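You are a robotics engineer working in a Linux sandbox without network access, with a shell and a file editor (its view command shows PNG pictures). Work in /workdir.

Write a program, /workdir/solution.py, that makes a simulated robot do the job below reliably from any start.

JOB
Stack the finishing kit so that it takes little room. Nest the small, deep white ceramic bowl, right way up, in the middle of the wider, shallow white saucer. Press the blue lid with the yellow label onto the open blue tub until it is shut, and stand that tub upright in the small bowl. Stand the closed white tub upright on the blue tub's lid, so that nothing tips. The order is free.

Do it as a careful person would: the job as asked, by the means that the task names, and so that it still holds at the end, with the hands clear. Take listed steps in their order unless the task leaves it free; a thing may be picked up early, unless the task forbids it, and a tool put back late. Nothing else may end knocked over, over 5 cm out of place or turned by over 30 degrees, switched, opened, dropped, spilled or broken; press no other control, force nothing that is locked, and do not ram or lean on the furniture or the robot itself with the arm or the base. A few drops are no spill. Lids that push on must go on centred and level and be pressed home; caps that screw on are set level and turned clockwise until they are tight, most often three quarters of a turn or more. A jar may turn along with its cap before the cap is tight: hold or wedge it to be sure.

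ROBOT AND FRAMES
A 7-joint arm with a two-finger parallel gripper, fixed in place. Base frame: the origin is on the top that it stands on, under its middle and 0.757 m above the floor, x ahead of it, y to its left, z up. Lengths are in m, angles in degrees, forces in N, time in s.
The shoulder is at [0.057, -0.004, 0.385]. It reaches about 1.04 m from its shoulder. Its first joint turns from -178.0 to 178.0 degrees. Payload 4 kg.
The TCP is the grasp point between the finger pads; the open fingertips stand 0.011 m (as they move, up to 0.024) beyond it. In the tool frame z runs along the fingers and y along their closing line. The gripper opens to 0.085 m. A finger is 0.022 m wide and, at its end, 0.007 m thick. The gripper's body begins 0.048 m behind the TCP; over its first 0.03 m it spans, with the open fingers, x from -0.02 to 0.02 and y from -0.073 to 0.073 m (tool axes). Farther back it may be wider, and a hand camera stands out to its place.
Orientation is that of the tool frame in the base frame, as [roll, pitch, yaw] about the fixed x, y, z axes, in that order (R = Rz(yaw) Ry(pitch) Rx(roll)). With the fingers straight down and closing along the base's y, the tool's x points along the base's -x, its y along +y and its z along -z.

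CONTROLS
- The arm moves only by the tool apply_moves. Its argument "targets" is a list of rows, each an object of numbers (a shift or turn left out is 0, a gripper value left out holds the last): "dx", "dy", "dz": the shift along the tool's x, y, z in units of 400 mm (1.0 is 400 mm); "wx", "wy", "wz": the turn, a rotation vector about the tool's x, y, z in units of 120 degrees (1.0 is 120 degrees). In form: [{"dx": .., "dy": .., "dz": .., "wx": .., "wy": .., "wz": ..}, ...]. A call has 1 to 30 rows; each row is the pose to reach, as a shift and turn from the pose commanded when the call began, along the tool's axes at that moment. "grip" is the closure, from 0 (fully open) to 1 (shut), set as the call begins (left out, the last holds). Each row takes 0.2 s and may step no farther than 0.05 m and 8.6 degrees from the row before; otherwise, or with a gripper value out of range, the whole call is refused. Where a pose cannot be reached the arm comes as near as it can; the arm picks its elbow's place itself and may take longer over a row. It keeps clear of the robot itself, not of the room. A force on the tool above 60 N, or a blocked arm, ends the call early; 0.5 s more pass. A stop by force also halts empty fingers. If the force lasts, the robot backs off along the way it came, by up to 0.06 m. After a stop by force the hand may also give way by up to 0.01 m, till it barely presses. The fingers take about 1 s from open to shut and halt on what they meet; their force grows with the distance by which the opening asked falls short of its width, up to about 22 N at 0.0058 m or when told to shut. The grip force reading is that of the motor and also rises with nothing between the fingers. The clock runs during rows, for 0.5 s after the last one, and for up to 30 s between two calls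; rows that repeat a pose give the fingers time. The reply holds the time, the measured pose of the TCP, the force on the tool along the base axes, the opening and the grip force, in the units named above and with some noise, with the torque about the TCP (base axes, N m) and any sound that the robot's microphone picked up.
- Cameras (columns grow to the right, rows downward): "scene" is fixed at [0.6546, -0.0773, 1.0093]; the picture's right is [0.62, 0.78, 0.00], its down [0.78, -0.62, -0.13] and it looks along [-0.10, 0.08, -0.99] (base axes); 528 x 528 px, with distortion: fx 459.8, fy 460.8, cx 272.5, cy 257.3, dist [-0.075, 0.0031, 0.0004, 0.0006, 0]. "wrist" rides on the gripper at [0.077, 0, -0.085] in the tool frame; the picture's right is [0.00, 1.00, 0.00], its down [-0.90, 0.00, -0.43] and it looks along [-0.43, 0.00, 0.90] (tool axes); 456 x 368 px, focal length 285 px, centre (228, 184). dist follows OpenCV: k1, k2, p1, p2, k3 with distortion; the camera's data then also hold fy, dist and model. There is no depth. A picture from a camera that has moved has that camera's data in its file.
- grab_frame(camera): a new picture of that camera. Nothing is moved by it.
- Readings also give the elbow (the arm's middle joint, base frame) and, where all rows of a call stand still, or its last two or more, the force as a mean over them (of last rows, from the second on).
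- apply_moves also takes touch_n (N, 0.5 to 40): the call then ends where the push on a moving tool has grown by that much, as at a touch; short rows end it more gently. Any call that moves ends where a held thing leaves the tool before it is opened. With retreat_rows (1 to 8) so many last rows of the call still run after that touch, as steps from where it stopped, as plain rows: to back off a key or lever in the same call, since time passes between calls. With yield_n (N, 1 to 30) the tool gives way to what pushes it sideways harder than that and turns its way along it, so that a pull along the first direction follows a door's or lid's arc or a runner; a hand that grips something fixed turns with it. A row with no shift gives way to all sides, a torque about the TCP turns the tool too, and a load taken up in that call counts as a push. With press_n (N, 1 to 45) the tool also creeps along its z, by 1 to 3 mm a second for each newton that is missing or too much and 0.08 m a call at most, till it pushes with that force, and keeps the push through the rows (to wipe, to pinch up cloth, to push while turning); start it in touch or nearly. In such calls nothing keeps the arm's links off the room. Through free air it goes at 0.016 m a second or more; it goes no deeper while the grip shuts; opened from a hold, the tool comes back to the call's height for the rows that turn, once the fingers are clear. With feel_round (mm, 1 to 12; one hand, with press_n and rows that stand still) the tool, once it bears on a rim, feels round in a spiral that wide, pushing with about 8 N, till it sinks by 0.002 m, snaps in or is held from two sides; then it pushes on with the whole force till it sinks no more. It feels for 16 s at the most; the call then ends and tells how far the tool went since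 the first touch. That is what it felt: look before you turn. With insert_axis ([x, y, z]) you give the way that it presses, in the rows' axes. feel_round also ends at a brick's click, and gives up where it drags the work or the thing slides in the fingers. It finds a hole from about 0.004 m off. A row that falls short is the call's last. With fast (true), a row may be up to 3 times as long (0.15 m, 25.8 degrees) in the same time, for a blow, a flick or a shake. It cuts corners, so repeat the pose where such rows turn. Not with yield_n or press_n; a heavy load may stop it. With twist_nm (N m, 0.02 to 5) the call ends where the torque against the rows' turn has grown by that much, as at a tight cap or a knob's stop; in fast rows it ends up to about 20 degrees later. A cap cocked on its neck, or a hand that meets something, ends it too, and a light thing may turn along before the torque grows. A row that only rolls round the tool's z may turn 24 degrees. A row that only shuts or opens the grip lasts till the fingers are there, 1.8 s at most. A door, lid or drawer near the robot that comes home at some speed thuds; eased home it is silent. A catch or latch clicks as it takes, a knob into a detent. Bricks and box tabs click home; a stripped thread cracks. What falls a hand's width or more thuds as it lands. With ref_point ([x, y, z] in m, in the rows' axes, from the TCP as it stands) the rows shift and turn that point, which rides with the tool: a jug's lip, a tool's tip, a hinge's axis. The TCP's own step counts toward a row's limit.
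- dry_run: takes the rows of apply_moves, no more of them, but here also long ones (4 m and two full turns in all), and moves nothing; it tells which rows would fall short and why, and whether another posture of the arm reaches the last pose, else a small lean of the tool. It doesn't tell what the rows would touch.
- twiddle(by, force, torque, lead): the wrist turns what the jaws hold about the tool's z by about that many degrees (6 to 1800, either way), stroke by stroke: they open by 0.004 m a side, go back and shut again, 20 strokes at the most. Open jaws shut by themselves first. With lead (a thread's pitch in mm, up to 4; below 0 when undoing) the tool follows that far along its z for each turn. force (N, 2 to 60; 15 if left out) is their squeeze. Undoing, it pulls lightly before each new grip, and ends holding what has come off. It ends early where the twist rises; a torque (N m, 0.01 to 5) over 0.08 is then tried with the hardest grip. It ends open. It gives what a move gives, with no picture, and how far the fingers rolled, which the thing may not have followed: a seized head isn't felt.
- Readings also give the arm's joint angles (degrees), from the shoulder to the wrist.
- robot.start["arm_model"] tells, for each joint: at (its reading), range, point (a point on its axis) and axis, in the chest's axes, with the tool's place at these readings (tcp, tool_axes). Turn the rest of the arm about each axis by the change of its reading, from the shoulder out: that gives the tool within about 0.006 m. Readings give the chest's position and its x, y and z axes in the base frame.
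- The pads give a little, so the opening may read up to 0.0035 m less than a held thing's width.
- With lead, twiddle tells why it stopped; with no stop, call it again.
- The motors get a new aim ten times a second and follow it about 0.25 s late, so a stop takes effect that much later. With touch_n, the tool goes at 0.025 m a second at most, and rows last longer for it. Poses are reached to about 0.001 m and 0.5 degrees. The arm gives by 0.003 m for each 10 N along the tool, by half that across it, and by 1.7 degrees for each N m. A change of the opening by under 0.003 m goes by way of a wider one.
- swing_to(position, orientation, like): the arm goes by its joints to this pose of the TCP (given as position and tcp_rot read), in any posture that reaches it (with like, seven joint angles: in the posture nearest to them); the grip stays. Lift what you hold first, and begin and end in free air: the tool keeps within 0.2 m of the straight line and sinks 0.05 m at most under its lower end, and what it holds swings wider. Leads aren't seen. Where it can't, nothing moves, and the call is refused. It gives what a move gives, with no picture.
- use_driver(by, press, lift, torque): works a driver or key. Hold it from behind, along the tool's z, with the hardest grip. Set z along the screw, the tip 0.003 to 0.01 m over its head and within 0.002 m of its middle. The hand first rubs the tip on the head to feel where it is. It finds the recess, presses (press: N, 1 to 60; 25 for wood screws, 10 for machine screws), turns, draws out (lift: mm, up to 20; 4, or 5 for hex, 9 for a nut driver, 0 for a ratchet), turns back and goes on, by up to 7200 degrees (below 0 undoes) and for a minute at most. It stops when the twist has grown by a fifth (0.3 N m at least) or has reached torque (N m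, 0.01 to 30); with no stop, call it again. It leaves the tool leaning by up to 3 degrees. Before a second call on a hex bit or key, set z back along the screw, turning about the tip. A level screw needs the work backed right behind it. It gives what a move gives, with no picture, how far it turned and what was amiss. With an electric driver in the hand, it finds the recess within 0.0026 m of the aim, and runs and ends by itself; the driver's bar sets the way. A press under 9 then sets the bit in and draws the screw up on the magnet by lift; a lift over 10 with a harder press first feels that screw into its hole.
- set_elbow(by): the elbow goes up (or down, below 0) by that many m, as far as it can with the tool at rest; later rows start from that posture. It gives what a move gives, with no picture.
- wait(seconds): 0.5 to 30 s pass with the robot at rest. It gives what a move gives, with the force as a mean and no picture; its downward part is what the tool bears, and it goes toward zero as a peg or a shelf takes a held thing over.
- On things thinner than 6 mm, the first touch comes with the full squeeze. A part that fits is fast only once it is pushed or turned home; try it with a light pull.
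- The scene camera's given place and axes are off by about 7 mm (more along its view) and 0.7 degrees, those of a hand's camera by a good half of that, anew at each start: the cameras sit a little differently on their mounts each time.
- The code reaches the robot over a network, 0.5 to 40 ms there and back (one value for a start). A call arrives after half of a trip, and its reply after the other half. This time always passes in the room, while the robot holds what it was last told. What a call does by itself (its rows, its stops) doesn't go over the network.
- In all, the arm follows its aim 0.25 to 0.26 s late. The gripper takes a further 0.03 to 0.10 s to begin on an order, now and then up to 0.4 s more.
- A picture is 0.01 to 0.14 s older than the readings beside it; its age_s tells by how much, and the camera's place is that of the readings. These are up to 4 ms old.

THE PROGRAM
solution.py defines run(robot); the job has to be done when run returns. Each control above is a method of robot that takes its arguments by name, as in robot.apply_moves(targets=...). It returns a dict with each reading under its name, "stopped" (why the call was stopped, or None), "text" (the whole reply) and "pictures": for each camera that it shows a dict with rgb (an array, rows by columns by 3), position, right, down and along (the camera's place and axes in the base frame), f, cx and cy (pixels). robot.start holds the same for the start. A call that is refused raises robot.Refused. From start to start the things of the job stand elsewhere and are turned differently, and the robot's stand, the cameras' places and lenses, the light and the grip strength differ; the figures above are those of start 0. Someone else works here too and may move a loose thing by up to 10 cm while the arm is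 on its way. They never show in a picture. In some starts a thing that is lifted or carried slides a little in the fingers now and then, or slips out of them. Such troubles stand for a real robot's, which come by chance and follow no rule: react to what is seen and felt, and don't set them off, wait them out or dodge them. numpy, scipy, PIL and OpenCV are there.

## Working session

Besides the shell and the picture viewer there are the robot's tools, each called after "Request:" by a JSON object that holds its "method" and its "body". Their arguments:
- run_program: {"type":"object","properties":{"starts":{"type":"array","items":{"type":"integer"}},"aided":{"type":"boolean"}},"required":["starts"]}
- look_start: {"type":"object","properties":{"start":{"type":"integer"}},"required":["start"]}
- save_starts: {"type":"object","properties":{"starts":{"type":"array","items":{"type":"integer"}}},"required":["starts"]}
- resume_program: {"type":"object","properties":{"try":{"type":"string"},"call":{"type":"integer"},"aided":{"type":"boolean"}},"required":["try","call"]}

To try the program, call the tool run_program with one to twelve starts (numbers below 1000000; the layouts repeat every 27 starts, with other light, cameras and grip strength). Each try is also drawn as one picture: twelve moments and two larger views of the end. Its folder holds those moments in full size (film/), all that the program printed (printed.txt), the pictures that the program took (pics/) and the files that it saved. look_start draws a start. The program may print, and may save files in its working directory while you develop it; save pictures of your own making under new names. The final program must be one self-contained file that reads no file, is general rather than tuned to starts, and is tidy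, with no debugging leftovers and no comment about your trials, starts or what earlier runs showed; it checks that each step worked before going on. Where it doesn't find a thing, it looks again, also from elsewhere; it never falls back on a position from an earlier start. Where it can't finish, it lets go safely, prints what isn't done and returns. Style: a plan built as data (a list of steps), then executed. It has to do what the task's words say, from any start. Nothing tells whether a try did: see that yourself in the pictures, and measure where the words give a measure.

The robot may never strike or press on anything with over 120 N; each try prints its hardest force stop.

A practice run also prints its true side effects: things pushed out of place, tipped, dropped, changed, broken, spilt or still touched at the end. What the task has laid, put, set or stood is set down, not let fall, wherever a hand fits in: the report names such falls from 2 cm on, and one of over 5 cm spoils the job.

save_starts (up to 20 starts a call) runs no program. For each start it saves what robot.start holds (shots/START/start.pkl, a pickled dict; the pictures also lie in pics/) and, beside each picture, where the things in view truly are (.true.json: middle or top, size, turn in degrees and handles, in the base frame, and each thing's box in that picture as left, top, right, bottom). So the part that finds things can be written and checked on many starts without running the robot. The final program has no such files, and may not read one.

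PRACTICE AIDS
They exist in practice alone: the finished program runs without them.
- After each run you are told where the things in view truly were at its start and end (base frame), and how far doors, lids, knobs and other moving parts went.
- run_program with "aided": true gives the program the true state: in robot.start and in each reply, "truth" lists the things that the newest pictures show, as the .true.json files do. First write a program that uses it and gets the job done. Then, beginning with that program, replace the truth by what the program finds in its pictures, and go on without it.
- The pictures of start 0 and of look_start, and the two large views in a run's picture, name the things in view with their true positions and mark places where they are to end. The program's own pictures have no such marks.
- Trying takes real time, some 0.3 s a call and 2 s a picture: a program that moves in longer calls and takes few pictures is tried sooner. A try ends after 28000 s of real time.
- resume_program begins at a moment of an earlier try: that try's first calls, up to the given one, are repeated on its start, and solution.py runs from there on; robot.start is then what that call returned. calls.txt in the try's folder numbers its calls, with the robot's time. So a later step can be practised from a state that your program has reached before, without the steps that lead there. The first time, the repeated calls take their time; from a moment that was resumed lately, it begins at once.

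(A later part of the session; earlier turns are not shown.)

```bash
cd /workdir && cat src/b2_vision.py
```

```text
# ---------------------------------------------------------------- pictures

def colour_logs(rgb):
    red, green, blue = np.log(rgb.astype(np.float32) + 6).transpose(2, 0, 1)
    return np.dstack([(red + green + blue) / 3, blue - red, green - red])


def wood_colour(rgb):
    """The commonest colour that is warm enough to be the bench's wood, and the share of the picture that has it."""
    logs = colour_logs(rgb)[::2, ::2].reshape(-1, 3)
    warm = logs[(logs[:, 0] > 3.5) & (np.abs(logs[:, 1] + 0.75) < 0.37) & (np.abs(logs[:, 2] + 0.29) < 0.13)]
    if len(warm) == 0:
        return np.array([4.5, -0.7, -0.27]), 0.0
    return np.median(warm, axis=0), len(warm) / len(logs)


class Picture:
    """One picture with its camera, and a mask of what the hand hides in it."""

    def __init__(self, data, wood, mount=np.zeros(6)):
        self.wood, self.colours = wood, (colour_logs(data["rgb"]) - wood).astype(np.float32)
        axes = Rotation.from_matrix(np.column_stack([data["right"], data["down"], data["along"]]))
        self.nominal = Pose(data["position"], axes.as_matrix())
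        self.camera = self.nominal.nudged(mount)
        self.focal = np.array([data["f"], data.get("fy", data["f"])])
        self.middle = np.array([data["cx"], data["cy"]]) - 0.5
        self.distortion = data.get("dist", np.zeros(5))
        self.clear = np.ones(self.colours.shape[:2], np.float32)

    def project(self, points, camera=None):
        local = (camera or self.camera).inverse().carry(points)
        depth = np.maximum(local[..., 2], 0.005)
        x, y = np.clip(local[..., 0] / depth, -1.8, 1.8), np.clip(local[..., 1] / depth, -1.8, 1.8)
        k1, k2, p1, p2, k3 = self.distortion
        rr = x * x + y * y
        gain = np.maximum(1 + rr * (k1 + rr * (k2 + rr * k3)), 0.7)
        bent = [x * gain + 2 * p1 * x * y + p2 * (rr + 2 * x * x), y * gain + 2 * p2 * x * y + p1 * (rr + 2 * y * y)]
        return np.stack(bent, axis=-1) * self.focal + self.middle

    def hide(self, points):
        """Masks the convex body that these points span."""
        hull = cv2.convexHull(np.round(self.project(points)).astype(np.int32))
        cv2.fillConvexPoly(self.clear, hull, 0)

    def hide_fingers(self, tool, opening):
        for box in hand_boxes(opening)[:8]:
            self.hide(tool.carry(np.array(list(itertools.product(*box)))))
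        self.clear[-14:] = 0  # the palm

    def sample(self, pixels):
        """The colours at a grid of pixels, and which of them are in clear view."""
        pixels = pixels.astype(np.float32)
        colours = cv2.remap(self.colours, pixels, None, cv2.INTER_CUBIC, borderMode=cv2.BORDER_REPLICATE)
        return colours, cv2.remap(self.clear, pixels, None, cv2.INTER_LINEAR) > 0.99

    def grain(self, height):
        """The length that a pixel spans on a level plane at that height."""
        return (self.camera.p[2] - height) / max(-self.camera.R[2, 2], 0.6) / self.focal[0]

    def level_grid(self, height, cell, heading=0.0):
        """A square grid on a level plane, around the place where the camera's axis meets it."""
        axis = self.camera.R[:, 2]
        middle = self.camera.p + axis * (self.camera.p[2] - height) / max(-axis[2], 0.6)
        half = 0.55 * len(self.clear[0]) * self.grain(height)
        u, v = np.meshgrid(*[np.arange(-half, half, cell)] * 2)
        return np.dstack([u, v, 0 * u]) @ turn("z", heading).T + [middle[0], middle[1], height]


# ---------------------------------------------------------------- finding and measuring round parts

TOPPLED = 25  # the tilt from which a part has to be turned upright before it can be used


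@dataclass
class Sighting:
    """Where a part was seen, and how much of its edge bore that out."""
    pose: Pose
    support: float  # the share of the edge in view that was found
    in_view: float  # the share of the edge that was in view


def ring_match(shade, seen, radius):
    """For each cell, how much of a circle of that radius around it has the shade stepping outward by one."""
    shade = cv2.GaussianBlur(shade, (0, 0), 0.6)
    slope_x, slope_y = (cv2.Sobel(shade, cv2.CV_32F, *order, scale=0.4) for order in ((1, 0), (0, 1)))
    found, in_view = np.zeros_like(shade), np.zeros_like(shade)
    for x, y, _ in AROUND[::2]:
        step = np.clip(x * slope_x + y * slope_y - 0.7 * np.abs(x * slope_y - y * slope_x), 0, 1) * seen
        shift = np.float32([[1, 0, -x * radius], [0, 1, -y * radius]])
        found += cv2.warpAffine(step, shift, shade.shape[::-1])
        in_view += cv2.warpAffine(seen, shift, shade.shape[::-1])
    return found / np.maximum(in_view, 0.6 * len(AROUND[::2]))


def hue_match(colours, wood, hue, latitude=1.0):
    """For each cell, how like a hue its colour is; glare clips the red, so bright things may look greener."""
    lightness, blue, green = colours.transpose(2, 0, 1)
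    glare = np.clip(0.5 * (lightness + wood[0] - 4.9), 0, 0.15)
    greener = green - hue[1] - np.clip(green - hue[1], 0, glare)
    return np.exp(-np.maximum(np.hypot((blue - green - hue[0]) / 0.14, greener / 0.06) / latitude - 1, 0))


def candidates(picture, part, foot_height):
    """The likeliest places of an upright part in a picture, as (score, foot), the best first."""
    edge = part.edges[0]
    radius, rise = edge.radius, edge.heights[-1]
    cell = max(picture.grain(foot_height + rise), radius / 22)
    grid = picture.level_grid(foot_height + rise, cell)
    colours, clear = picture.sample(picture.project(grid))
    seen = cv2.erode(clear.astype(np.float32), np.ones((3, 3)))
    size = (2 * int(0.55 * radius / cell) + 1,) * 2
    faces = cv2.blur(colours * seen[..., None], size) / (cv2.blur(seen, size)[..., None] + 1e-3)
    score = ring_match(colours @ np.float32(edge.shade) / edge.step, seen, radius / cell)
    score *= hue_match(faces, picture.wood, part.face)
    peaks = np.argwhere((score == ndimage.maximum_filter(score, size)) & (score > 0.2))
    ranked = sorted(peaks, key=lambda peak: -score[tuple(peak)])[:3]
    return [(float(score[tuple(peak)]), grid[tuple(peak)] - rise * UP) for peak in ranked]


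def blocked(drum, points, eye):
    """Which of the lines of sight through some points pass through a drum as well."""
    rays = points - eye
    ends = np.sort([(height - eye[2]) / (rays[:, 2] + 1e-9) for height in drum.heights], axis=0)
    nearest = np.clip(-rays[:, :2] @ eye[:2] / np.sum(rays[:, :2] ** 2, axis=1), *ends)
    return np.linalg.norm(eye[:2] + nearest[:, None] * rays[:, :2], axis=1) < drum.radius + 0.0005


def outline(part, edge, eye):
    """The points of an edge that show to an eye, and the edge's direction at each, all in the part's own frame."""
    points, along = edge.points, np.tile(np.cross(UP, AROUND), (len(edge.heights), 1))
    facing = AROUND @ eye - edge.radius
    if len(edge.heights) == 1:
        shows = (edge.wall * facing < 0.1 * eye[2]) & (unit(eye - edge.heights[0] * UP)[2] > 0.3)
        return points[shows], along[shows]
    bottom, top = edge.heights
    shows = np.r_[(facing > 0) != (eye[2] < bottom), (facing > 0) != (eye[2] > top)]
    flanks = [edge.radius * outward + height * UP for outward in AROUND[(facing > 0) != np.roll(facing > 0, 1)]
              for height in np.arange(bottom + 0.001, top, 0.002) if abs(unit(eye)[2]) < 0.8]
    points, along = np.vstack([points[shows], *flanks]), np.vstack([along[shows], *[UP] * len(flanks)])
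    for other in part.drums:
        if other is not edge:
            clear = ~blocked(other, points, eye)
            points, along = points[clear], along[clear]
    return points, along


def trace(picture, part, pose, reach):
    """Looks for a part's edges within reach (pixels) of where the pose puts them.

    Gives, for each spot found, its point on the part, its pixel, the pixel direction across the edge and the edge's
    number, and then how many spots were in view and how many were looked for.
    """
    spots, in_view, wanted = [np.zeros((0, 8))], 0, 0
    offsets = np.arange(-reach - 1, reach + 1.01, 0.25)
    for number, edge in enumerate(part.edges + (part.body if pose.tilt > TOPPLED else ())):
        points, along = outline(part, edge, pose.inverse().carry(picture.camera.p))
        if len(points) == 0:
            continue
        pixels, middle = (picture.project(pose.carry(where)) for where in (points, np.mean(edge.heights) * UP))
        across = (picture.project(pose.carry(points + 1e-4 * along)) - pixels) @ [[0, 1], [-1, 0]]
        across /= np.copysign(np.linalg.norm(across, axis=1), np.sum(across * (pixels - middle), axis=1))[:, None]
        colours, clear = picture.sample(pixels[:, None] + offsets[:, None] * across[:, None])
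        shade = colours @ np.float32(edge.shade) / edge.step
        steps = ndimage.gaussian_filter1d(shade[:, 8:] - shade[:, :-8], 1.5, axis=1)
        best = np.argmax(np.minimum(steps, 1.5 + 0.2 * steps) - 0.3 * (offsets[4:-4] / reach) ** 2, axis=1)
        best = np.clip(best, 1, steps.shape[1] - 2)
        before, peak, after = (steps[np.arange(len(best)), best + k] for k in (-1, 0, 1))
        fine = np.clip(0.5 * (after - before) / np.maximum(2 * peak - before - after, 1e-6), -3, 3)
        place = pixels + (offsets[4:-4][best] + 0.25 * fine)[:, None] * across
        visible = clear[:, len(offsets) // 2 - 6:len(offsets) // 2 + 7].all(axis=1)
        found = visible & (peak > 0.3) & (np.abs(fine) < 3)
        spots.append(np.column_stack([points, place, across, np.full(len(points), number)])[found])
        in_view, wanted = in_view + visible.sum(), wanted + len(points)
    return np.vstack(spots), in_view, max(wanted, 1)


def misses(picture, spots, pose, swells, camera=None):
    """By how many pixels a pose misses each traced spot, if blur shifts each edge by its swell."""
    offsets = picture.project(pose.carry(spots[:, :3]), camera) - spots[:, 3:5]
    return np.sum(offsets * spots[:, 5:7], axis=1) + swells[spots[:, 7].astype(int)]


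def soften(missed):
    """Lessens the weight of spots that were traced on something else."""
    return 0.5 * np.arcsinh(missed / 0.5)


def measure(pictures, part, guess, drift=0.05, play=0.0, lean=0.0, blur=0.3):
    """Fits a part's edges in some pictures.

    Drift, play and lean tell how unsure its place, height and tilt are, and blur by how many pixels edges may swell.
    """
    spread = np.array([drift, drift, play, np.radians(lean), np.radians(lean)]) + 1e-5

    def posed(values):
        return guess.nudged(np.r_[values[:5] * spread, 0])

    def missed(values):
        pose, swells = posed(values), 4 * blur * np.tanh(values[5:] / 4)
        return [misses(picture, spots, pose, swells) for picture, (spots, _, _) in zip(pictures, traces)]

    values = np.zeros(5 + len(part.edges + part.body))
    for reach in (6, 3, 2):
        traces = [trace(picture, part, posed(values), reach) for picture in pictures]
        values = least_squares(lambda v: np.r_[soften(np.concatenate(missed(v))), v], values, x_scale="jac", max_nfev=30).x
    shares = [(np.sum(np.abs(miss) < 0.6 + 0.0004 / picture.grain(guess.p[2])) / max(in_view, 1), in_view / wanted)
              for picture, miss, (_, in_view, wanted) in zip(pictures, missed(values), traces)]
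    return Sighting(posed(values), *np.min(shares, axis=0))


def search(picture, part, foot_heights):
    """First guesses at the pose of an upright part that may stand anywhere in a picture, at one of those heights."""
    for height in dict.fromkeys(foot_heights):
        yield from (Pose(foot) for score, foot in candidates(picture, part, height)[:2] if score > 0.35)


def tipped(part, guess):
    """Guesses with the part tipped to each side about the middle of its top."""
    top = Pose(part.height * UP)
    return [guess @ top.nudged(np.r_[0, 0, 0, np.radians(22) * axis]) @ top.inverse() for axis in AROUND[::12]]


def toppled(picture, part, level):
    """Guesses at the pose of a part that may lie any way up, from how its shadow would fit the patches of its hue."""
    cell, middle = 0.002, part.height / 2 * UP
    grid = picture.level_grid(level + 0.02, cell)
    colours, clear = picture.sample(picture.project(grid))
    like = hue_match(cv2.blur(colours, (2, 2)), picture.wood, part.skin, 1 + 2 * part.skin[1] ** 2) * clear
    guesses = []
    for tilt, heading in [(180, 0), *itertools.product((45, 80, 130), range(0, 360, 20))]:
        axes, inside = turn("z", heading) @ turn("y", tilt), np.zeros((41, 41), np.float32)
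        for drum in part.drums:
            shadow = ((drum.points - middle) @ axes.T)[:, :2] / cell + 20
            cv2.fillConvexPoly(inside, cv2.convexHull(np.round(shadow).astype(np.int32)), 1)
        around = cv2.dilate(inside, np.ones((5, 5))) - inside
        score = cv2.filter2D(like, -1, inside / inside.sum() - around / around.sum())
        guesses.append((score.max(), Pose(grid.reshape(-1, 3)[score.argmax()] - axes @ middle, axes)))
    return [pose for score, pose in sorted(guesses, key=lambda guess: -guess[0])[:10] if score > 0.3]


def sight(pictures, part, guesses, **unsure):
    """The best fit of a part in some pictures that any of the guesses leads to, or an empty sighting."""
    best = Sighting(None, 0.5, 1.0)
    for guess in guesses:
        sighting = measure(pictures, part, guess, **unsure)
        if sighting.in_view > 0.33 and sighting.support > best.support:
            best = sighting
        if best.support > 0.9:
            break
    return best


def fit_mount(pictures, part, poses):
    """Finds how the hand camera truly sits, from pictures of one upright part with its pose as seen in each.

    Gives the camera's shift and turn on its mount, the part's foot, and the worst picture's miss in pixels.
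    """
    traces = [trace(picture, part, pose, 3)[0] for picture, pose in zip(pictures, poses)]
    spread = np.array([0.004, 0.004, 0.006] + [0.007] * 3)

    def missed(values):
        return [misses(picture, spots, Pose(values[6:9]), swells, picture.nominal.nudged(values[:6]))
                for picture, spots, swells in zip(pictures, traces, values[9:].reshape(len(pictures), -1))]

    def errors(values):
        return np.r_[soften(np.concatenate(missed(values))), values[:6] / spread, values[9:] / 0.3]

    start = np.r_[np.zeros(6), poses[0].p, np.zeros(len(pictures) * len(part.edges))]
    values = least_squares(errors, start, x_scale="jac").x
    return values[:6], values[6:9], max(np.median(np.abs(miss)) for miss in missed(values))
```

```bash
cd /workdir && cat src/b3_relief.py src/c_arm.py src/d_0_lookout.py
```

```text
# ---------------------------------------------------------------- what stands on the bench

def line_up(left, right, mask):
    """The right view, shifted up or down by the bit of a pixel that lets the bench's grain meet in both."""
    slopes = np.column_stack([cv2.Sobel(left, cv2.CV_32F, *order, scale=0.125)[mask] for order in ((1, 0), (0, 1))])
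    shift = np.zeros(2)

    def shifted(x, y):
        return cv2.warpAffine(right, np.float32([[1, 0, x], [0, 1, y]]), right.shape[::-1], flags=cv2.INTER_CUBIC)

    for _ in range(4):
        change = (shifted(*shift) - left)[mask]
        weighted = slopes.T / (1 + (change / 8) ** 2) / (1 + np.sum(slopes ** 2, axis=1) / 200)
        shift += np.linalg.solve(weighted @ slopes + np.eye(2), weighted @ change)
    return shifted(0, np.clip(shift[1], -1, 1))


def texture(picture, grid):
    """The fine pattern that a picture shows at a grid of points, and where that is in clear view."""
    colours, clear = picture.sample(picture.project(grid))
    view = cv2.GaussianBlur(colours[..., 0], (0, 0), 0.7)
    return 600 * (view - cv2.GaussianBlur(view, (0, 0), 2.5)) * clear, cv2.erode(clear.astype(np.uint8), np.ones((9, 9))) > 0


def stereo_points(left, between, right, level):
    """Points on whatever shows in three pictures taken side by side: two to match, and one to bear the match out."""
    base = right.camera.p - left.camera.p
    cell, width = left.grain(level), np.hypot(*base[:2])
    grid = left.level_grid(level, cell, np.degrees(np.arctan2(base[1], base[0])))
    (view, clear), (other, other_clear) = texture(left, grid), texture(right, grid)
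    padded = [(np.pad(v, ((0, 0), (112, 48))) + 128).clip(0, 255).astype(np.uint8)
              for v in (view, line_up(view, other, clear & other_clear))]
    matcher = cv2.StereoSGBM_create(-48, 160, 5, P1=300, P2=2000, disp12MaxDiff=1, preFilterCap=63, uniquenessRatio=20,
                                    mode=cv2.STEREO_SGBM_MODE_HH)
    sixteenths = matcher.compute(*padded)[:, 112:-48]
    shifts = np.maximum(sixteenths / 16, -6) * cell
    points = grid + (shifts / (width + shifts))[..., None] * (left.camera.p - grid)
    third = texture(between, points)[0]
    likeness = cv2.blur(2 * view * third, (7, 7)) / (cv2.blur(view ** 2 + third ** 2, (7, 7)) + 1)
    rows, columns = np.indices(view.shape)
    good = clear & other_clear & other_clear[rows, np.clip(columns - sixteenths // 16, 0, len(grid) - 1)]
    good &= (likeness > 0.4) | (points[..., 2] < level + 0.01)
    return points[cv2.filterSpeckles(np.where(good, sixteenths, -800), -800, 70, 16)[0] > -96]


class Bench:
    """The level of the bench's top, and a map of how high things stand above it."""
    CELL, SIZE = 0.005, 560

    def __init__(self):
        self.level = 0.0
        self.heights = np.zeros((self.SIZE, self.SIZE), np.float32)
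        self.seen = np.zeros_like(self.heights)

    def cells(self, points):
        return tuple(np.clip(points[..., :2] / self.CELL + self.SIZE / 2, 0, self.SIZE - 1).astype(int).T)

    def disc(self, middle, radius):
        rows, columns = (np.indices(self.heights.shape) + 0.5 - self.SIZE / 2) * self.CELL
        return np.hypot(rows - middle[0], columns - middle[1]) < radius

    def record(self, points):
        """Gives each cell that was well seen the height of its fourth highest point."""
        cells = np.ravel_multi_index(self.cells(points), self.heights.shape)
        order = np.lexsort((-points[:, 2], cells))
        cells, first, count = np.unique(cells[order], return_index=True, return_counts=True)
        self.heights.flat[cells[count >= 6]] = np.maximum(points[order[first[count >= 6] + 3], 2] - self.level, 0)
        self.seen.flat[cells[count >= 6]] = 1

    def unknown(self, points):
        """How much of the surroundings of some points has not been seen to be bench."""
        return 1 - float(np.mean(cv2.blur(self.seen, (15, 15))[self.cells(points)]))

    def take(self, part, foot):
        """Notes that a part no longer stands there."""
        disc = self.disc(foot, part.radius + 0.012)
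        self.heights[disc] = np.minimum(self.heights[disc], max(foot[2] - self.level, 0))

    def ground(self, margin, without=()):
        """The map with everything grown sideways by the margin, leaving out some (middle, radius) discs."""
        heights = self.heights.copy()
        for middle, radius in without:
            heights[self.disc(middle, radius)] = 0
        size = 2 * round(margin / self.CELL) + 1
        return self.level + cv2.dilate(heights, cv2.getStructuringElement(cv2.MORPH_ELLIPSE, (size, size)))

    def gap(self, ground, points):
        """The least height of some points above a ground map."""
        return float(np.min(points[:, 2] - ground[self.cells(points)]))


# ---------------------------------------------------------------- the arm

UPPER_ARM, FOREARM, WRIST_TO_TCP = 0.4208, 0.3144, 0.3095
EASY_SPAN, FULL_SPAN = 0.722, 0.7335  # from the shoulder to the wrist


class Arm:
    """Moves the tool and keeps track of the pose last commanded, from which all rows count."""

    def __init__(self, robot, bench):
        self.robot, self.bench, self.state = robot, bench, robot.start
        self.aim = self.pose
        self.snapped = False
        points = np.array(robot.start["arm_model"]["point"])
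        chest = Pose(robot.start["chest position"], np.transpose(robot.start["chest axes"]))
        self.shoulder = chest.carry(np.array([points[0, 0], points[0, 1], points[1, 2]]))

    @property
    def pose(self):
        return Pose(self.state["position"], turn("xyz", self.state["tcp_rot"]))

    @property
    def opening(self):
        return max(self.state["grip_width"], 0.0)

    @property
    def twisted(self):
        """Whether the elbow has wandered off to the side or the wrist has flipped."""
        angles = self.state["joint angles"]
        return abs(angles[2]) > 50 or angles[5] < 0

    def bearing(self, point):
        return float(np.degrees(np.arctan2(point[1] - self.shoulder[1], point[0] - self.shoulder[0])))

    def span(self, pose):
        return float(np.linalg.norm(pose.p - WRIST_TO_TCP * pose.R[:, 2] - self.shoulder))

    def reaches(self, pose, limit=FULL_SPAN):
        """Whether the arm gets there with its elbow up and some room to spare in the wrist."""
        span = self.span(pose)
        if not 0.28 < span < limit:
            return False
        outward = (pose.p - WRIST_TO_TCP * pose.R[:, 2] - self.shoulder) / span
        along = (UPPER_ARM ** 2 - FOREARM ** 2 + span ** 2) / (2 * span)
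        elbow = along * outward + np.sqrt(UPPER_ARM ** 2 - along ** 2) * unit(UP - outward[2] * outward)
        return unit(span * outward - elbow) @ pose.R[:, 2] > np.cos(np.radians(105))

    def _send(self, poses, **options):
        rows = []
        for pose in poses:
            row = np.r_[self.aim.R.T @ (pose.p - self.aim.p) / 0.4, self.aim.twist_to(pose) / 120]
            rows.append(dict(zip(("dx", "dy", "dz", "wx", "wy", "wz"), row.tolist())))
        self.state = self.robot.apply_moves(targets=rows, **options)
        self.aim = poses[-1]
        self.snapped |= any(line.startswith("heard") and "snap" in line for line in self.state["text"].splitlines())

    def _halt(self):
        self.aim = self.pose
        raise Setback(f"a move ended early ({self.state['stopped'] or 'out of reach'})")

    def follow(self, path, pace):
        """Runs along a chain of poses through free air, starting and ending softly; pace is the top step per row."""
        path = [self.aim] + path
        marks = np.cumsum([0] + [max(np.linalg.norm(b.p - a.p) / pace, np.linalg.norm(a.twist_to(b)) / 8, 1e-6)
                                 for a, b in zip(path, path[1:])])
        count = int(np.ceil(marks[-1] * np.pi / 2)) + 1
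        shares = (1 - np.cos(np.pi * np.arange(1, count) / count)) / 2
        places = np.interp(shares * marks[-1], marks, np.arange(len(path)))
        poses = [path[int(place)].toward(path[int(place) + 1], place % 1) for place in places] + path[-1:] * 3
        for first in range(0, len(poses), 30):
            self._send(poses[first:first + 30])
            if self.state["stopped"] or np.linalg.norm(self.pose.p - self.aim.p) > 0.012:
                self._halt()
        # A stop leaves the commanded pose only roughly known, so the readings pull it in bit by bit.
        self.aim = self.aim.toward(self.pose, 1.0 if np.linalg.norm(self.pose.p - self.aim.p) > 0.005 else 0.2)

    def route(self, goal, bend, ground, body, least_lift=0.0):
        """A way to a pose, bent sideways by that much, that keeps some points of the tool frame above a ground map."""
        start = self.aim
        length = max(np.linalg.norm(goal.p - start.p), 0.003 * np.linalg.norm(start.twist_to(goal)))
        shares = np.linspace(0, 1, 2 + int(length / 0.01))
        aside = bend * np.cross(UP, goal.p - start.p)
        line = [self.drawn_in(start.toward(goal, share).shifted(aside * np.sin(np.pi * share))) for share in shares]
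        needs = np.array([max(-self.bench.gap(ground, pose.carry(body)), least_lift) for pose in line])
        needs[[0, -1]] = np.maximum(needs[[0, -1]], 0)
        lifts = np.max(needs - 0.8 * np.maximum(length * np.abs(shares[:, None] - shares) - 0.01, 0), axis=1)
        return [self.drawn_in(pose.shifted(lift * UP)) for pose, lift in zip(line, lifts)]

    def _take(self, route, pace):
        if route[0].p[2] > self.aim.p[2] + 0.008:
            self.rise(route[0].p[2] - self.aim.p[2])
        self.follow(route, pace)

    def travel(self, goal, margin=0.03):
        """Takes the empty hand to a pose, or above it, keeping that far above what stands on the bench."""
        self._take(self.route(goal, 0, self.bench.ground(0.015) + margin, hand_points(self.opening)), 0.04)

    def carry(self, goal, margin, load):
        """The same with a load, given as points of the tool frame: it stays low and goes around tall things."""
        ground, body = self.bench.ground(0.015) + margin, np.vstack([hand_points(self.opening), load])

        def cost(bend):
            feet = np.array([pose.carry(load.mean(axis=0)) for pose in routes[bend]])
            return feet[:, 2].mean() + 0.03 * self.bench.unknown(feet) + 0.01 * abs(bend)

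        routes = {bend: self.route(goal, bend, ground, body, -1) for bend in (0, -0.15, 0.15, -0.3, 0.3, -0.45, 0.45)}
        self._take(routes[min((bend for bend in routes if bend == 0 or all(map(self.reaches, routes[bend]))), key=cost)], 0.025)

    def drawn_in(self, pose):
        """The pose, shifted toward the shoulder as far as the arm's span asks."""
        inward = unit((self.shoulder - pose.p) * [1, 1, 0])
        for _ in range(4):
            pose = pose.shifted(inward * max(self.span(pose) - FULL_SPAN + 1e-4, 0))
        return pose

    def rise(self, height, pace=0.015):
        self.follow([self.drawn_in(self.aim.shifted(height * share * UP)) for share in (0.25, 0.5, 1)], pace)

    def stand_by(self, bearing):
        """Goes up, then by the joints to that bearing, into the posture with the elbow up and the wrist in mid-range."""
        goal = Pose(self.shoulder * [1, 1, 0] + turn("z", bearing) @ [0.5, 0, 0.38], hand_axes(bearing, 35))
        self.rise(max(goal.p[2] - self.aim.p[2], 0), 0.035)
        angles = Rotation.from_matrix(goal.R).as_euler("xyz", degrees=True)
        try:
            self.state = self.robot.swing_to(position=goal.p.tolist(), orientation=angles.tolist(),
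                                             like=[bearing, 30, 0, 90, 0, 50, 0])
            self.aim = self.pose
        except self.robot.Refused:
            self.travel(goal)

    def lower(self, depth, force, pace=0.0025, axis=UP):
        """Goes down an axis by at most that depth and tells whether it met that force on the way."""
        start = self.aim
        count = int(np.clip(np.ceil(depth / pace), 1, 28))
        poses = [start.shifted(-axis * depth * (row + 1) / count) for row in range(count)]
        self._send(poses + poses[-1:] * 2, touch_n=force)
        if self.state["stopped"] and "held thing" in self.state["stopped"]:
            self._halt()
        if self.state["stopped"]:
            self.aim = start.shifted(axis * min((self.pose.p - start.p) @ axis, 0))
        return bool(self.state["stopped"])

    def grip(self, opening):
        if opening == 0 or abs(opening - self.opening) > 0.002:
            self._send([self.aim] * 5, grip=float(np.clip(1 - opening / FULL_OPENING, 0, 1)))
            if self.state["stopped"]:
                self.aim = self.pose


# ---------------------------------------------------------------- looking

# Views for calibrating the hand camera: distance, lean, heading off the bearing, roll, and the lid's place in the picture.
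CALIBRATION_VIEWS = ((0.18, 0, 0, 0, (0.0, -0.3)), (0.21, 20, 0, -75, (0.4, -0.2)), (0.22, 45, -45, 0, (-0.4, -0.2)),
                     (0.21, 50, 0, 0, (0.0, 0.0)), (0.22, 45, 45, 0, (0.4, -0.2)), (0.21, 20, 0, 75, (-0.4, -0.2)),
                     (0.29, 21, 0, 0, (0.0, -0.06)))
SURVEY_OFFSETS = (-0.025, -0.007, 0.025)
NEAR, FAR = 0.29, 0.42  # the distances from which to measure a part, and from which to search for it


class Lookout:
    """Finds the parts with the two cameras and remembers where each was last seen."""

    def __init__(self, robot, arm, bench):
        self.robot, self.arm, self.bench = robot, arm, bench
        self.mount, self.calibrated = np.zeros(6), False
        self.woods, self.views = {}, []
        scene = self.develop("scene", robot.start)
        self.work_area = scene.level_grid(bench.level, 0.02).mean(axis=(0, 1))
        self.places = {part: Pose(spot) for part in KIT for spot in self.scene_spots(scene, part)[:1]}

    def develop(self, camera, reply):
        data = reply["pictures"][camera]
        wood = wood_colour(data["rgb"])
        self.woods[camera] = max(wood, self.woods.get(camera, wood), key=lambda found: found[1])
        return Picture(data, self.woods[camera][0], self.mount if camera == "wrist" else np.zeros(6))

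    def picture(self, camera="wrist"):
        picture = self.develop(camera, self.robot.grab_frame(camera=camera))
        if camera == "wrist":
            picture.hide_fingers(self.arm.pose, self.arm.opening)
        return picture

    def scene_spots(self, scene, part):
        return [foot for _, foot in candidates(scene, part, self.bench.level)]

    def viewpoint(self, point, distance, lean=21, swing=0, roll=0, place=(0.0, -0.06)):
        """A tool pose from which the hand camera sees a point, leaning as near to the given lean as reach allows."""
        seen_at = CAMERA.carry(distance * unit(np.r_[place, 1]))
        for degrees in sorted(range(0, 66, 3), key=lambda other: abs(other - lean)):
            axes = hand_axes(self.arm.bearing(point) + swing, degrees) @ turn("z", roll)
            pose = Pose(point - axes @ seen_at, axes)
            if self.arm.reaches(pose, EASY_SPAN - 0.005):
                return pose
        return None

    def survey(self, point, distance):
        """Takes pictures side by side above a point and maps what stands around it; tells whether it got there."""
        pose = self.viewpoint(point, distance)
        if pose is None:
            return False
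        stops = [pose.shifted(offset * pose.R[:, 1]) for offset in SURVEY_OFFSETS]
        self.arm.travel(stops[0])
        if self.arm.twisted:
            self.arm.stand_by(self.arm.bearing(point))
            self.arm.travel(stops[0])
        self.arm.grip(FULL_OPENING)
        lift = (self.arm.aim.p[2] - pose.p[2]) * UP
        self.views = [self.picture()]
        for stop in stops[1:]:
            self.arm.follow([stop.shifted(lift)], 0.02)
            self.views.append(self.picture())
        self.bench.record(stereo_points(*self.views, self.bench.level))
        return True

    def spots(self, part):
        """Where to look for a part, and from how far: the likeliest places first, then all around."""
        last = self.places[part].p if part in self.places else self.work_area
        if part in self.places:
            yield last, NEAR
            yield last, FAR
        bearing = self.arm.bearing(last)
        self.arm.stand_by(bearing - 60 * np.sign(bearing + 1e-3))
        yield from ((spot, FAR) for spot in self.scene_spots(self.picture("scene"), part))
        yield from ((last * [1, 1, 0] + 0.25 * outward, FAR) for outward in AROUND[::12])

    def recognise(self, part, foot_height):
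        """The pose of a part that shows in the last survey, be it upright or askew."""
        level = self.bench.level
        guesses = list(search(self.views[0], part, (foot_height, level)))
        upright = sight(self.views, part, guesses, play=0.004, lean=1.5)
        if upright.support < 0.9:
            leaning = [pose for guess in guesses[:2] for pose in tipped(part, guess)]
            askew = sight(self.views, part, leaning, play=0.01, lean=10)
            if askew.support > max(upright.support + 0.05, 0.7) and askew.pose.tilt > 5:
                return askew.pose
        if not upright.pose or upright.pose.p[2] < level - (0.01 if self.calibrated else 0.03):
            return None
        x, y, z = upright.pose.p
        return measure(self.views, part, Pose([x, y, z if z > level + 0.003 else level])).pose

    def locate(self, part):
        """Finds a part, measures it from straight above and maps its surroundings."""
        for spot, distance in self.spots(part):
            for _ in range(3):
                pose = self.survey(spot + part.height * UP, distance) and self.recognise(part, spot[2])
                if not pose:
                    break
                if apart(pose.p, spot) < 0.05 and distance == NEAR:
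                    self.places[part] = pose
                    return pose
                spot, distance = pose.p, NEAR
        raise Impasse(f"the {part.name} was not found right way up")

    def find_again(self, pictures, part):
        """The pose of a part if it shows in some pictures, at the height at which it was last seen."""
        was = self.places[part]
        unsure = dict(play=0.002, lean=2) if was.tilt > 5 else {}
        pose = sight(pictures, part, itertools.chain([was], search(pictures[0], part, [was.p[2]])), **unsure).pose
        self.places[part] = pose or was
        return pose

    def calibrate(self):
        """Finds how the hand camera sits on its mount, and the level of the bench, by viewing the lid from all sides."""
        foot = self.locate(LID).p
        pictures, poses = [], []
        for view in CALIBRATION_VIEWS:
            viewpoint = self.viewpoint(foot + LID.height * UP, *view)
            if viewpoint is None:
                continue
            self.arm.travel(viewpoint)
            picture = self.picture()
            pose = sight([picture], LID, search(picture, LID, [foot[2]]), play=0.01).pose
            if pose and apart(pose.p, foot) > 0.025:
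                raise Setback("the lid moved while the camera was being calibrated")
            if pose:
                pictures.append(picture)
                poses.append(pose)
        if len(pictures) < 5:
            raise Setback("the lid was not seen from enough sides")
        mount, foot, worst_miss = fit_mount(pictures, LID, poses)
        if worst_miss > 0.7:
            raise Setback("the views of the lid disagree")
        self.mount, self.bench.level, self.places[LID], self.calibrated = mount, foot[2], Pose(foot), True
```

```bash
cd /workdir && cat src/d_1_handler.py src/d_2_plan.py src/dev.py; cat t25.py t26.py lib.py rep.sh ed.py
```

```text
# ---------------------------------------------------------------- picking and placing

HOVER = 0.035  # how far back along the fingers the hand stops for a first close look
PEEK = 0.052  # how far short of its seat a held part stops, so that both show in one picture
CARRY = 0.012  # how high a held part passes over other things


@dataclass
class Load:
    """A part in the fingers."""
    part: Part
    grip: Grip
    origin: Pose  # where it was taken from
    held: Pose  # its frame in the tool's frame
    first_seen: Pose  # that frame as the camera saw it before the lift, to tell slides from the camera's own errors
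    last_seen: Pose

    @property
    def now(self):
        return self.last_seen @ self.first_seen.inverse() @ self.held


class Handler:
    """Takes parts up and sets them down, looking before each move that depends on where a part is."""

    def __init__(self, arm, bench, lookout):
        self.arm, self.bench, self.lookout = arm, bench, lookout
        self.load = None
        self.bad_grips = []

    def headings(self, tool, stance, grounds, body):
        """The (cost, heading) of holding a part in that stance with the tool posed so in its frame, the best first."""
        options = []
        for swing in range(-70, 71, 10):
            heading = self.arm.bearing(stance.p) + swing
            pose = stance.headed(heading) @ tool
            back = pose.shifted(turn("z", heading) @ [-PEEK, 0, 0.03])
            if self.arm.reaches(pose) and self.arm.reaches(back) and self.arm.reaches(pose.shifted(0.02 * UP)):
                points = pose.carry(body)
                tight, loose = (np.clip(-self.bench.gap(ground, points) - 0.002, 0, 0.03) for ground in grounds)
                strain = max(self.arm.span(pose) - EASY_SPAN, 0)
                tried = sum(apart(pose.p, bad.p) < 0.02 and pose.R[:, 1] @ bad.R[:, 1] > 0.9 for bad in self.bad_grips)
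                options.append((600 * tight + 100 * loose + 150 * strain + 3 * tried + abs(swing) / 100, heading))
        return sorted(options)

    def grounds(self, foot):
        """Ground maps with a tight and a loose margin, without the parts that stand at that foot."""
        discs = [(pose.p, part.radius + 0.010) for part, pose in self.lookout.places.items() if apart(pose.p, foot) < 0.02]
        return [self.bench.ground(margin, discs) for margin in (0.005, 0.02)]

    def choose_grip(self, step, source, seat):
        """The tool's pose in the part's frame and the heading at the source that suit both ends of the move best."""
        body, grounds = hand_points(step.grip.wide), (self.grounds(source.p), self.grounds(seat.p))
        choices = []
        for lean in range(0, 68, 3):
            for tool in step.grip.poses(step.part, lean):
                ends = [self.headings(tool, stance, maps, body) for stance, maps in zip((source, seat), grounds)]
                if all(ends):
                    choices.append((ends[0][0][0] + ends[1][0][0] + lean / 40, tool, ends[0][0][1]))
        if not choices:
            raise Impasse(f"the {step.part.name} or its place is out of reach")
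        return min(choices, key=lambda choice: choice[0])[1:]

    def relook(self, part, slack):
        """Checks that a part is still within slack of its place, notes where exactly, and gives the picture."""
        was, picture = self.lookout.places[part], self.lookout.picture()
        pose = self.lookout.find_again([picture], part)
        if not pose or apart(pose.p, was.p) > slack:
            raise Setback(f"the {part.name} is not where it was")
        return picture

    def pick(self, step):
        arm, places, part = self.arm, self.lookout.places, step.part
        tool, heading = self.choose_grip(step, places[part], Pose(places[step.onto].p + step.seat * UP))

        def grip_pose(above):
            return places[part].headed(heading) @ Pose(above * UP) @ tool

        arm.grip(step.grip.wide)
        arm.travel(grip_pose(0.02).shifted(HOVER * (0.3 * UP - grip_pose(0).R[:, 2])), margin=0.02)
        self.relook(part, 0.01)
        self.bad_grips.append(grip_pose(0))  # until it has proved good
        arm.follow([grip_pose(step.grip.depth + 0.012)], 0.012)
        self.relook(part, 0.003)
        axis = places[part].R[:, 2]
        if arm.lower((arm.aim.p - grip_pose(0).p) @ axis, 3, axis=axis) and (arm.pose.p - grip_pose(0).p) @ axis > 0.002:
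            raise Setback(f"the fingers met something on the way down to the {part.name}")
        self.relook(part, 0.003)
        arm.grip(0)
        if abs(arm.opening - step.grip.width) > 0.003:
            raise Setback(f"the fingers did not close on the {part.name}")
        self.load = self.inspect_grip(step, heading)
        self.bad_grips.pop()
        self.bench.take(part, self.load.origin.p)
        arm.rise(CARRY, 0.006)

    def inspect_grip(self, step, heading):
        """Measures how a part sits between the fingers that have just closed on it."""
        picture, to_tool = self.relook(step.part, 0.008), self.arm.pose.inverse()
        origin = self.lookout.places[step.part].headed(heading)
        seen = to_tool @ measure([picture], step.part, origin, **step.grip.slippage).pose
        return Load(step.part, step.grip, origin, to_tool @ origin, seen, seen)

    def carry(self, goal):
        """Takes the held part to a pose, or above it if something is in the way."""
        load = self.load
        self.arm.carry(goal @ load.now.inverse(), max(CARRY, load.grip.depth), load.now.carry(load.part.hull))

    def peek(self, onto):
        """Measures in one picture how the held part sits in the fingers, and gives the pose of what it is to go onto."""
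        load, picture = self.load, self.lookout.picture()
        expected = self.arm.pose @ load.last_seen
        slid = [expected.shifted(-slide * UP) for slide in np.arange(0, load.grip.depth + 0.003, 0.003)]
        seen = sight([picture], load.part, slid, **load.grip.slippage).pose
        if not seen:
            raise Setback(f"the {load.part.name} has shifted in the fingers")
        load.last_seen = self.arm.pose.inverse() @ seen
        picture.hide(seen.carry(1.05 * load.part.hull))
        return self.lookout.find_again([picture], onto)

    def place(self, step):
        for _ in range(6):
            target = self.lookout.places[step.onto].p
            options = self.headings(self.load.now.inverse(), Pose(target + step.seat * UP), self.grounds(target),
                                    hand_points(step.grip.wide))
            if not options:
                raise Setback(f"the {step.onto.name} is out of reach with this grip")
            axes = turn("z", options[0][1])
            self.carry(Pose(target + axes @ [-PEEK, 0, step.onto.height + CARRY], axes))
            seen = self.peek(step.onto)
            if not seen or apart(seen.p, target) > 0.02:
                raise Setback(f"the {step.onto.name} is not where it was")
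            if apart(seen.p, target) < 0.004 and self.seat(step, Pose(seen.p + step.seat * UP, axes)):
                self.let_go()
                return
        raise Setback(f"the {step.part.name} would not go into place")

    def seat(self, step, goal):
        """Lowers the held part onto its seat and presses it if need be; if it does not go home, lifts it clear again."""
        arm, final = self.arm, goal @ self.load.now.inverse()
        above = max((arm.aim @ self.load.now).p[2] - goal.p[2], step.onto.height + 0.008 - step.seat)
        arm.follow([final.shifted(above * UP)], 0.015)
        home = arm.lower(above + step.slack + 0.001, 2) and abs(arm.pose.p[2] - final.p[2]) < step.slack
        for force in step.press:
            if home and not arm.snapped:
                arm.lower(force * 0.0015, force, 0.001)
        if (home and not step.press) or (step.press and arm.snapped):
            return True
        arm.rise(final.p[2] + above - arm.aim.p[2], 0.008)
        return False

    def let_go(self):
        load, self.load = self.load, None
        self.lookout.places[load.part] = Pose((self.arm.pose @ load.now).p)
        self.arm.grip(load.grip.wide - 0.004)
        self.arm.rise(0.06, 0.01)

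    def clear_hand(self):
        """Puts back whatever is still held, or notes where it was lost, and leaves the hand open and clear."""
        arm, load = self.arm, self.load
        if load and arm.opening > load.grip.width - 0.003:
            try:
                self.carry(load.origin.shifted(CARRY * UP))
                arm.lower((arm.aim @ load.now).p[2] - self.bench.level + 0.01, 2)
            except Setback:
                if arm.opening > load.grip.width - 0.003:
                    arm.lower(0.12, 2)
            self.let_go()
        else:
            if load:
                self.load = None
                self.lookout.places[load.part] = Pose([*(arm.pose @ load.now).p[:2], self.bench.level])
            arm.grip(min(arm.opening + 0.012, FULL_OPENING))
            arm.rise(0.06, 0.01)


# ---------------------------------------------------------------- the plan

@dataclass(frozen=True)
class Step:
    """One part goes onto another."""
    task: str
    part: Part
    grip: Grip
    onto: Part
    seat: float  # how far its foot ends above the foot of that other part
    height: float  # and how far above the bench
    within: Part = None  # the part in whose middle it must show afterwards
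    leeway: float = 0.004  # how far off that middle it may be
    slack: float = 0.005  # how far off its seat the first touch may come
    press: tuple = ()  # the forces to try in turn until it snaps home
    makes: Part = None  # what the two parts are from then on


PLAN = [
    Step("nest the small bowl in the saucer", BOWL, Grip(0.013, 0.013, 0.0045, 0.022, rim=0.0405, slope=13.5, sway=3),
         onto=SAUCER, seat=0.008, height=0.008, within=SAUCER),
    Step("press the lid onto the blue tub", LID, Grip(0.0085, 0.010, 0.048, 0.058),
         onto=OPEN_TUB, seat=0.0165, height=0.015, slack=0.0028, press=(18, 28), makes=SHUT_TUB),
    Step("stand the blue tub in the bowl", SHUT_TUB, Grip(0.009, 0.010, 0.048, 0.058),
         onto=BOWL, seat=0.008, height=0.016, within=BOWL),
    Step("stand the white tub on the blue tub", WHITE_TUB, Grip(0.018, 0.010, 0.048, 0.058),
         onto=SHUT_TUB, seat=0.025, height=0.041, within=BOWL, leeway=0.006),
]
MOST_ATTEMPTS = 26


class Job:
    """Works through a plan, checking each step by sight before it goes on."""

    def __init__(self, robot, plan):
        self.bench = Bench()
        self.arm = Arm(robot, self.bench)
        self.lookout = Lookout(robot, self.arm, self.bench)
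        self.handler = Handler(self.arm, self.bench, self.lookout)
        self.plan, self.pending = plan, list(plan)

    def is_done(self, step):
        pose = self.lookout.locate(step.part)
        if abs(pose.p[2] - self.bench.level - step.height) > 0.004 or pose.tilt > 5:
            return False
        self.lookout.places[step.part] = Pose([*pose.p[:2], self.bench.level + step.height])
        if step.makes:
            return self.arm.snapped
        around = step.within in self.lookout.places and self.lookout.find_again(self.lookout.views, step.within)
        return bool(around) and apart(pose.p, around.p) < step.leeway

    def advance(self):
        """Strikes the next step off if it is done, goes back if what it builds on is amiss, and else carries it out."""
        step, places = self.pending[0], self.lookout.places
        if self.is_done(step):
            self.pending.pop(0)
            if step.makes:
                places[step.makes] = Pose(places.pop(step.part).p - step.height * UP)
            return
        covered = step.onto in places and apart(places[step.part].p, places[step.onto].p) < 0.015
        if not covered:
            base = next((earlier for earlier in self.plan if earlier.part is step.onto), None)
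            if base is None:
                self.lookout.locate(step.onto)
            elif not self.is_done(base):
                self.pending.insert(0, base)
                return
        self.handler.pick(step)
        self.handler.place(step)

    def work(self):
        self.arm.stand_by(self.arm.bearing(self.lookout.work_area))
        upset = False
        for _ in range(MOST_ATTEMPTS):
            try:
                if upset:
                    self.handler.clear_hand()
                upset = False
                if not self.lookout.calibrated:
                    self.lookout.calibrate()
                self.advance()
            except Setback as setback:
                print(f"Trying again: {setback}.")
                upset = True
            if not self.pending:
                return
        raise Impasse("too many attempts have failed")


def run(robot):
    job = Job(robot, PLAN)
    troubles = (Impasse, Setback, robot.Refused)
    try:
        job.work()
    except troubles as reason:
        print(f"Giving up: {reason}.")
        with contextlib.suppress(*troubles):
            job.handler.clear_hand()
    for step in job.pending:
        print(f"Not done: {step.task}.")


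import pickle as _pk, time as _time, traceback as _tb, builtins as _bi, sys as _sys
NAMES={'small bowl':('dip dish',.015),'saucer':('trinket dish',.012),'open blue tub':('flux tub',.0105),'blue lid':('flux tub lid',.005),'shut blue tub':('flux tub lid',.020),'white tub':('wax tub lid',.026)}
class Spy:
    """development wrapper: logs calls and keeps pictures with the truth"""
    def __init__(s, robot):
        s._r=robot; s.start=robot.start; s.Refused=robot.Refused; s.last=robot.start; s.n=0; s.truth={}
        s.f=open('log.pkl','wb'); _pk.dump(('start',robot.start,robot.start),s.f); s.calls=open('trace.txt','w')
    def __getattr__(s, name):
        fn=getattr(s._r,name)
        def call(**k):
            x=fn(**k); s.n+=1
            if name=='grab_frame':
                f=_sys._getframe(2); tag=f.f_code.co_name; part=f.f_locals.get('part') or f.f_locals.get('onto') or f.f_back.f_locals.get('part')
                tag+=' '+(part.name if part else '')
                _pk.dump((f'{s.n} {tag}',x,s.last),s.f); s.f.flush(); s.truth={t['name']:t for t in x.get('truth',[])}
                _bi.print(s.n,'pic',k['camera'],tag,file=s.calls)
            elif 'position' in x:
                s.last=x
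                extra=[l[:110] for l in x['text'].split('\n') if l.split(':')[0] not in ('clock','position','tcp_rot','wrist_force','ft_torque','grip_width','finger_force','joint angles','elbow','chest position','chest axes','mean force') and 'joints allow' not in l]
                _bi.print(s.n,name[:5],'t%.1f'%x['clock'],x['position'],'F',x['wrist_force'],'w',x['grip_width'],{a:round(b,2) for a,b in k.items() if a in('grip','touch_n','press_n')} or '','q',[int(q) for q in x['joint angles']],extra or '',file=s.calls)
            s.calls.flush()
            return x
        return call
_run=run
def run(robot):
    spy=Spy(robot); out=open('out.txt','w'); G=globals()
    def log(*a):
        for f in (out,spy.calls): _bi.print('   #',spy.n,*a,file=f,flush=True)
    def mm(v): return np.round(np.asarray(v)*1000,1).tolist()
    def off(part,pose):
        t=spy.truth.get(NAMES[part.name][0])
        return f"err {mm(pose.p+pose.R[:,2]*NAMES[part.name][1]-t['centre'])} tt {t['tilt']}" if t else ''
    def wrap(owner,name,after):
        fn=owner[name] if isinstance(owner,dict) else getattr(owner,name)
        def w(*a,**k):
            r=fn(*a,**k); after(r,*a,**k); return r
        owner.__setitem__(name,w) if isinstance(owner,dict) else setattr(owner,name,w)
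    ms=[]
    wrap(G,'measure',lambda r,*a,**k: ms.append(r))
    def a_sight(r,pics,part,*a,**k):
        r=r.pose
        log(_sys._getframe(3).f_code.co_name,_sys._getframe(2).f_code.co_name,part.name,*((mm(r.p),'tilt %.1f'%r.tilt,off(part,r)) if r else ['NONE']),[(round(float(m.support),2),round(float(m.in_view),2)) for m in ms]); ms.clear()
    wrap(G,'sight',a_sight)
    wrap(G,'fit_mount',lambda r,*a: (log('MOUNT',mm(r[0][:3]),np.degrees(r[0][3:]).round(2),'foot',mm(r[1]),off(LID,Pose(r[1])),'miss %.2f'%r[2]),_pk.dump(r,open('mount.pkl','wb'))))
    def a_grip(r,h,step,source,seat):
        log('GRIP',step.part.name,'lean %.0f'%np.degrees(np.arctan2(r[0].R[0,2],np.hypot(*r[0].R[1:,2]))),'swing %.0f'%(r[1]-h.arm.bearing(source.p)),[np.round(h.headings(r[0],f,h.grounds(f.p),hand_points(step.grip.wide))[0],2).tolist() for f in (source,seat)])
        np.savez_compressed('map%d.npz'%spy.n,h=h.bench.heights)
    wrap(Handler,'choose_grip',a_grip)
    wrap(Handler,'peek',lambda r,h,onto: log('held',mm(h.load.now.p-h.load.held.p),'turned',h.load.held.twist_to(h.load.now).round(1),off(h.load.part,h.arm.pose@h.load.now)))
    def a_lower(r,arm,*a,**k):
        f=_sys._getframe(2).f_locals
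        if 'final' in f: log('LOWER',r,a,'off seat',mm(arm.pose.p-f['final'].p),'snap',arm.snapped)
    wrap(Arm,'lower',a_lower)
    errs=[]
    wrap(Arm,'_take',lambda r,arm,route,pace: pace<.03 and log('CARRY z',mm([p.p[2] for p in route[::3]]),'bend',mm(np.cross(unit(route[-1].p-route[0].p+1e-9),route[len(route)//2].p-route[0].p)[2])))
    wrap(Arm,'follow',lambda r,arm,path,pace: errs.append(np.r_[arm.pose.p-path[-1].p,np.linalg.norm(arm.pose.twist_to(path[-1]))/1000]))
    wrap(Job,'is_done',lambda r,j,step: log('DONE?',step.task,r))
    if STRESS:
        import zlib; rng=np.random.default_rng(zlib.crc32(robot.start['pictures']['scene']['rgb'].tobytes())); dropped=set(); take=Arm._take
        def t2(arm,route,pace):
            f=_sys._getframe(2).f_locals
            if pace<.03 and _sys._getframe(3).f_code.co_name=='place' and f['load'].part not in dropped:
                load=f['load']; dropped.add(load.part)
                if rng.random()<STRESS:
                    share=rng.uniform(-.07,.04); end=route[-1]; fw=(end@load.now).R[:,0]
                    cut=route[:max(2,len(route)+int(share*100))] if share<0 else route+[end.shifted(fw*share)]
                    take(arm,cut,pace); log('STRESS drop',load.part.name,'%.3f'%share,mm((arm.pose@load.now).p)); arm.grip(load.grip.width+.006); arm.grip(0); raise Setback('stress drop')
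            take(arm,route,pace)
        Arm._take=t2
    G['print']=lambda *a:(log('PRINT',*a),_bi.print(*a))
    t=_time.process_time()
    try: _run(spy)
    except Exception: log(_tb.format_exc()); raise
    log('move errors mean',mm(np.mean(errs,0)),'std',mm(np.std(errs,0)),'cpu %.0f'%(_time.process_time()-t),'clock',spy.last['clock']); np.save('errs.npy',errs)
STRESS=0.6
from t12 import *
ims=[]
for run,part in (('014_start118',WHITE_TUB),('014_start125',SHUT_TUB),('014_start127',SHUT_TUB),('014_start129',LID),('014_start128',WHITE_TUB),('014_start124',WHITE_TUB)):
    n=[int(l.split()[1]) for l in open(f'runs/{run}/out.txt') if 'STRESS' in l][-1]
    p=[v[0] for v in pairs(run) if v[0].n>n][0]; t=p.truth[NAMES[part.name][0]]; print(run,p.name,t)
    u,v=p.project(np.array(t['centre'])).astype(int); im=np.pad(p.rgb,((70,70),(70,70),(0,0)))[v:v+140,u:u+140]; ims.append(im)
sheet(ims,3,'v/a.png',3)
L=load('runs/014_start118'); print([ (j) for j in L[0][1]['arm_model']['range']])
from t12 import *
CASES=(('014_start118',WHITE_TUB),('014_start125',SHUT_TUB),('014_start127',SHUT_TUB),('014_start129',LID))
for run,part in CASES:
    n=[int(l.split()[1]) for l in open(f'runs/{run}/out.txt') if 'STRESS' in l][-1]
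    V=[v for v in pairs(run) if v[0].n>n][:2]
    for v in V:
        p=v[0]; name,h=NAMES[part.name]; t=p.truth[name]
        c,ok=p.sample(p.project(np.array(t['centre'])+np.array([r*AROUND for r in (.004,.01,.016)]))); c=c[ok]
        print(run,p.name,t['tilt'],'hue',np.percentile(c[:,1]-c[:,2],[10,50,90]).round(2),np.percentile(c[:,2],[10,50,90]).round(2))
from core import *
from show import load,sheet
import pickle,sys,glob,time
def toolof(last): return Pose(last['position'],turn('xyz',last['tcp_rot']))
def pics(run,prefix=''):
    m,foot,_=pickle.load(open(f'runs/{run}/mount.pkl','rb')); L=[(n,x,last) for n,x,last in load('runs/'+run)[1:] if 'wrist' in x['pictures']]
    wood=max((wood_colour(x['pictures']['wrist']['rgb']) for n,x,l in L[:8]),key=lambda w:w[1])[0]
    for n,x,last in L:
        if not n.split(' ',1)[1].startswith(prefix): continue
        p=Picture(x['pictures']['wrist'],wood,m); p.hide_fingers(toolof(last),max(last['grip_width'],0)); p.rgb=x['pictures']['wrist']['rgb']; p.age=x['pictures']['wrist']['age_s']
        p.name=n; p.n=int(n.split()[0]); p.last=last; p.truth={t['name']:t for t in x.get('truth',[])}; p.level=foot[2]
        yield p
def pairs(run):
    P=list(pics(run,'survey')); return list(zip(P[::3],P[1::3],P[2::3]))
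for r in "$@"; do echo "== $r"; grep -E "MOUNT|GRIP|PRINT|LOWER|Trace|Error|move errors|CARRY|held" runs/$r/out.txt | sed 's/np.float64//g; s/   # //; s/(\(0\.[0-9][0-9][0-9]\)[0-9]*)/\1/; s/\.[0-9],/,/g' | cut -c1-${W:-130}; done
def edit(path,*pairs):
    s=open(path).read()
    for a,b in pairs:
        assert s.count(a)==1,(path,a,s.count(a))
        s=s.replace(a,b)
    open(path,'w').write(s)
def between(path,a,b,new):
    s=open(path).read(); i=s.index(a); j=s.index(b,i) if b else len(s)
    open(path,'w').write(s[:i]+new+s[j:])
```

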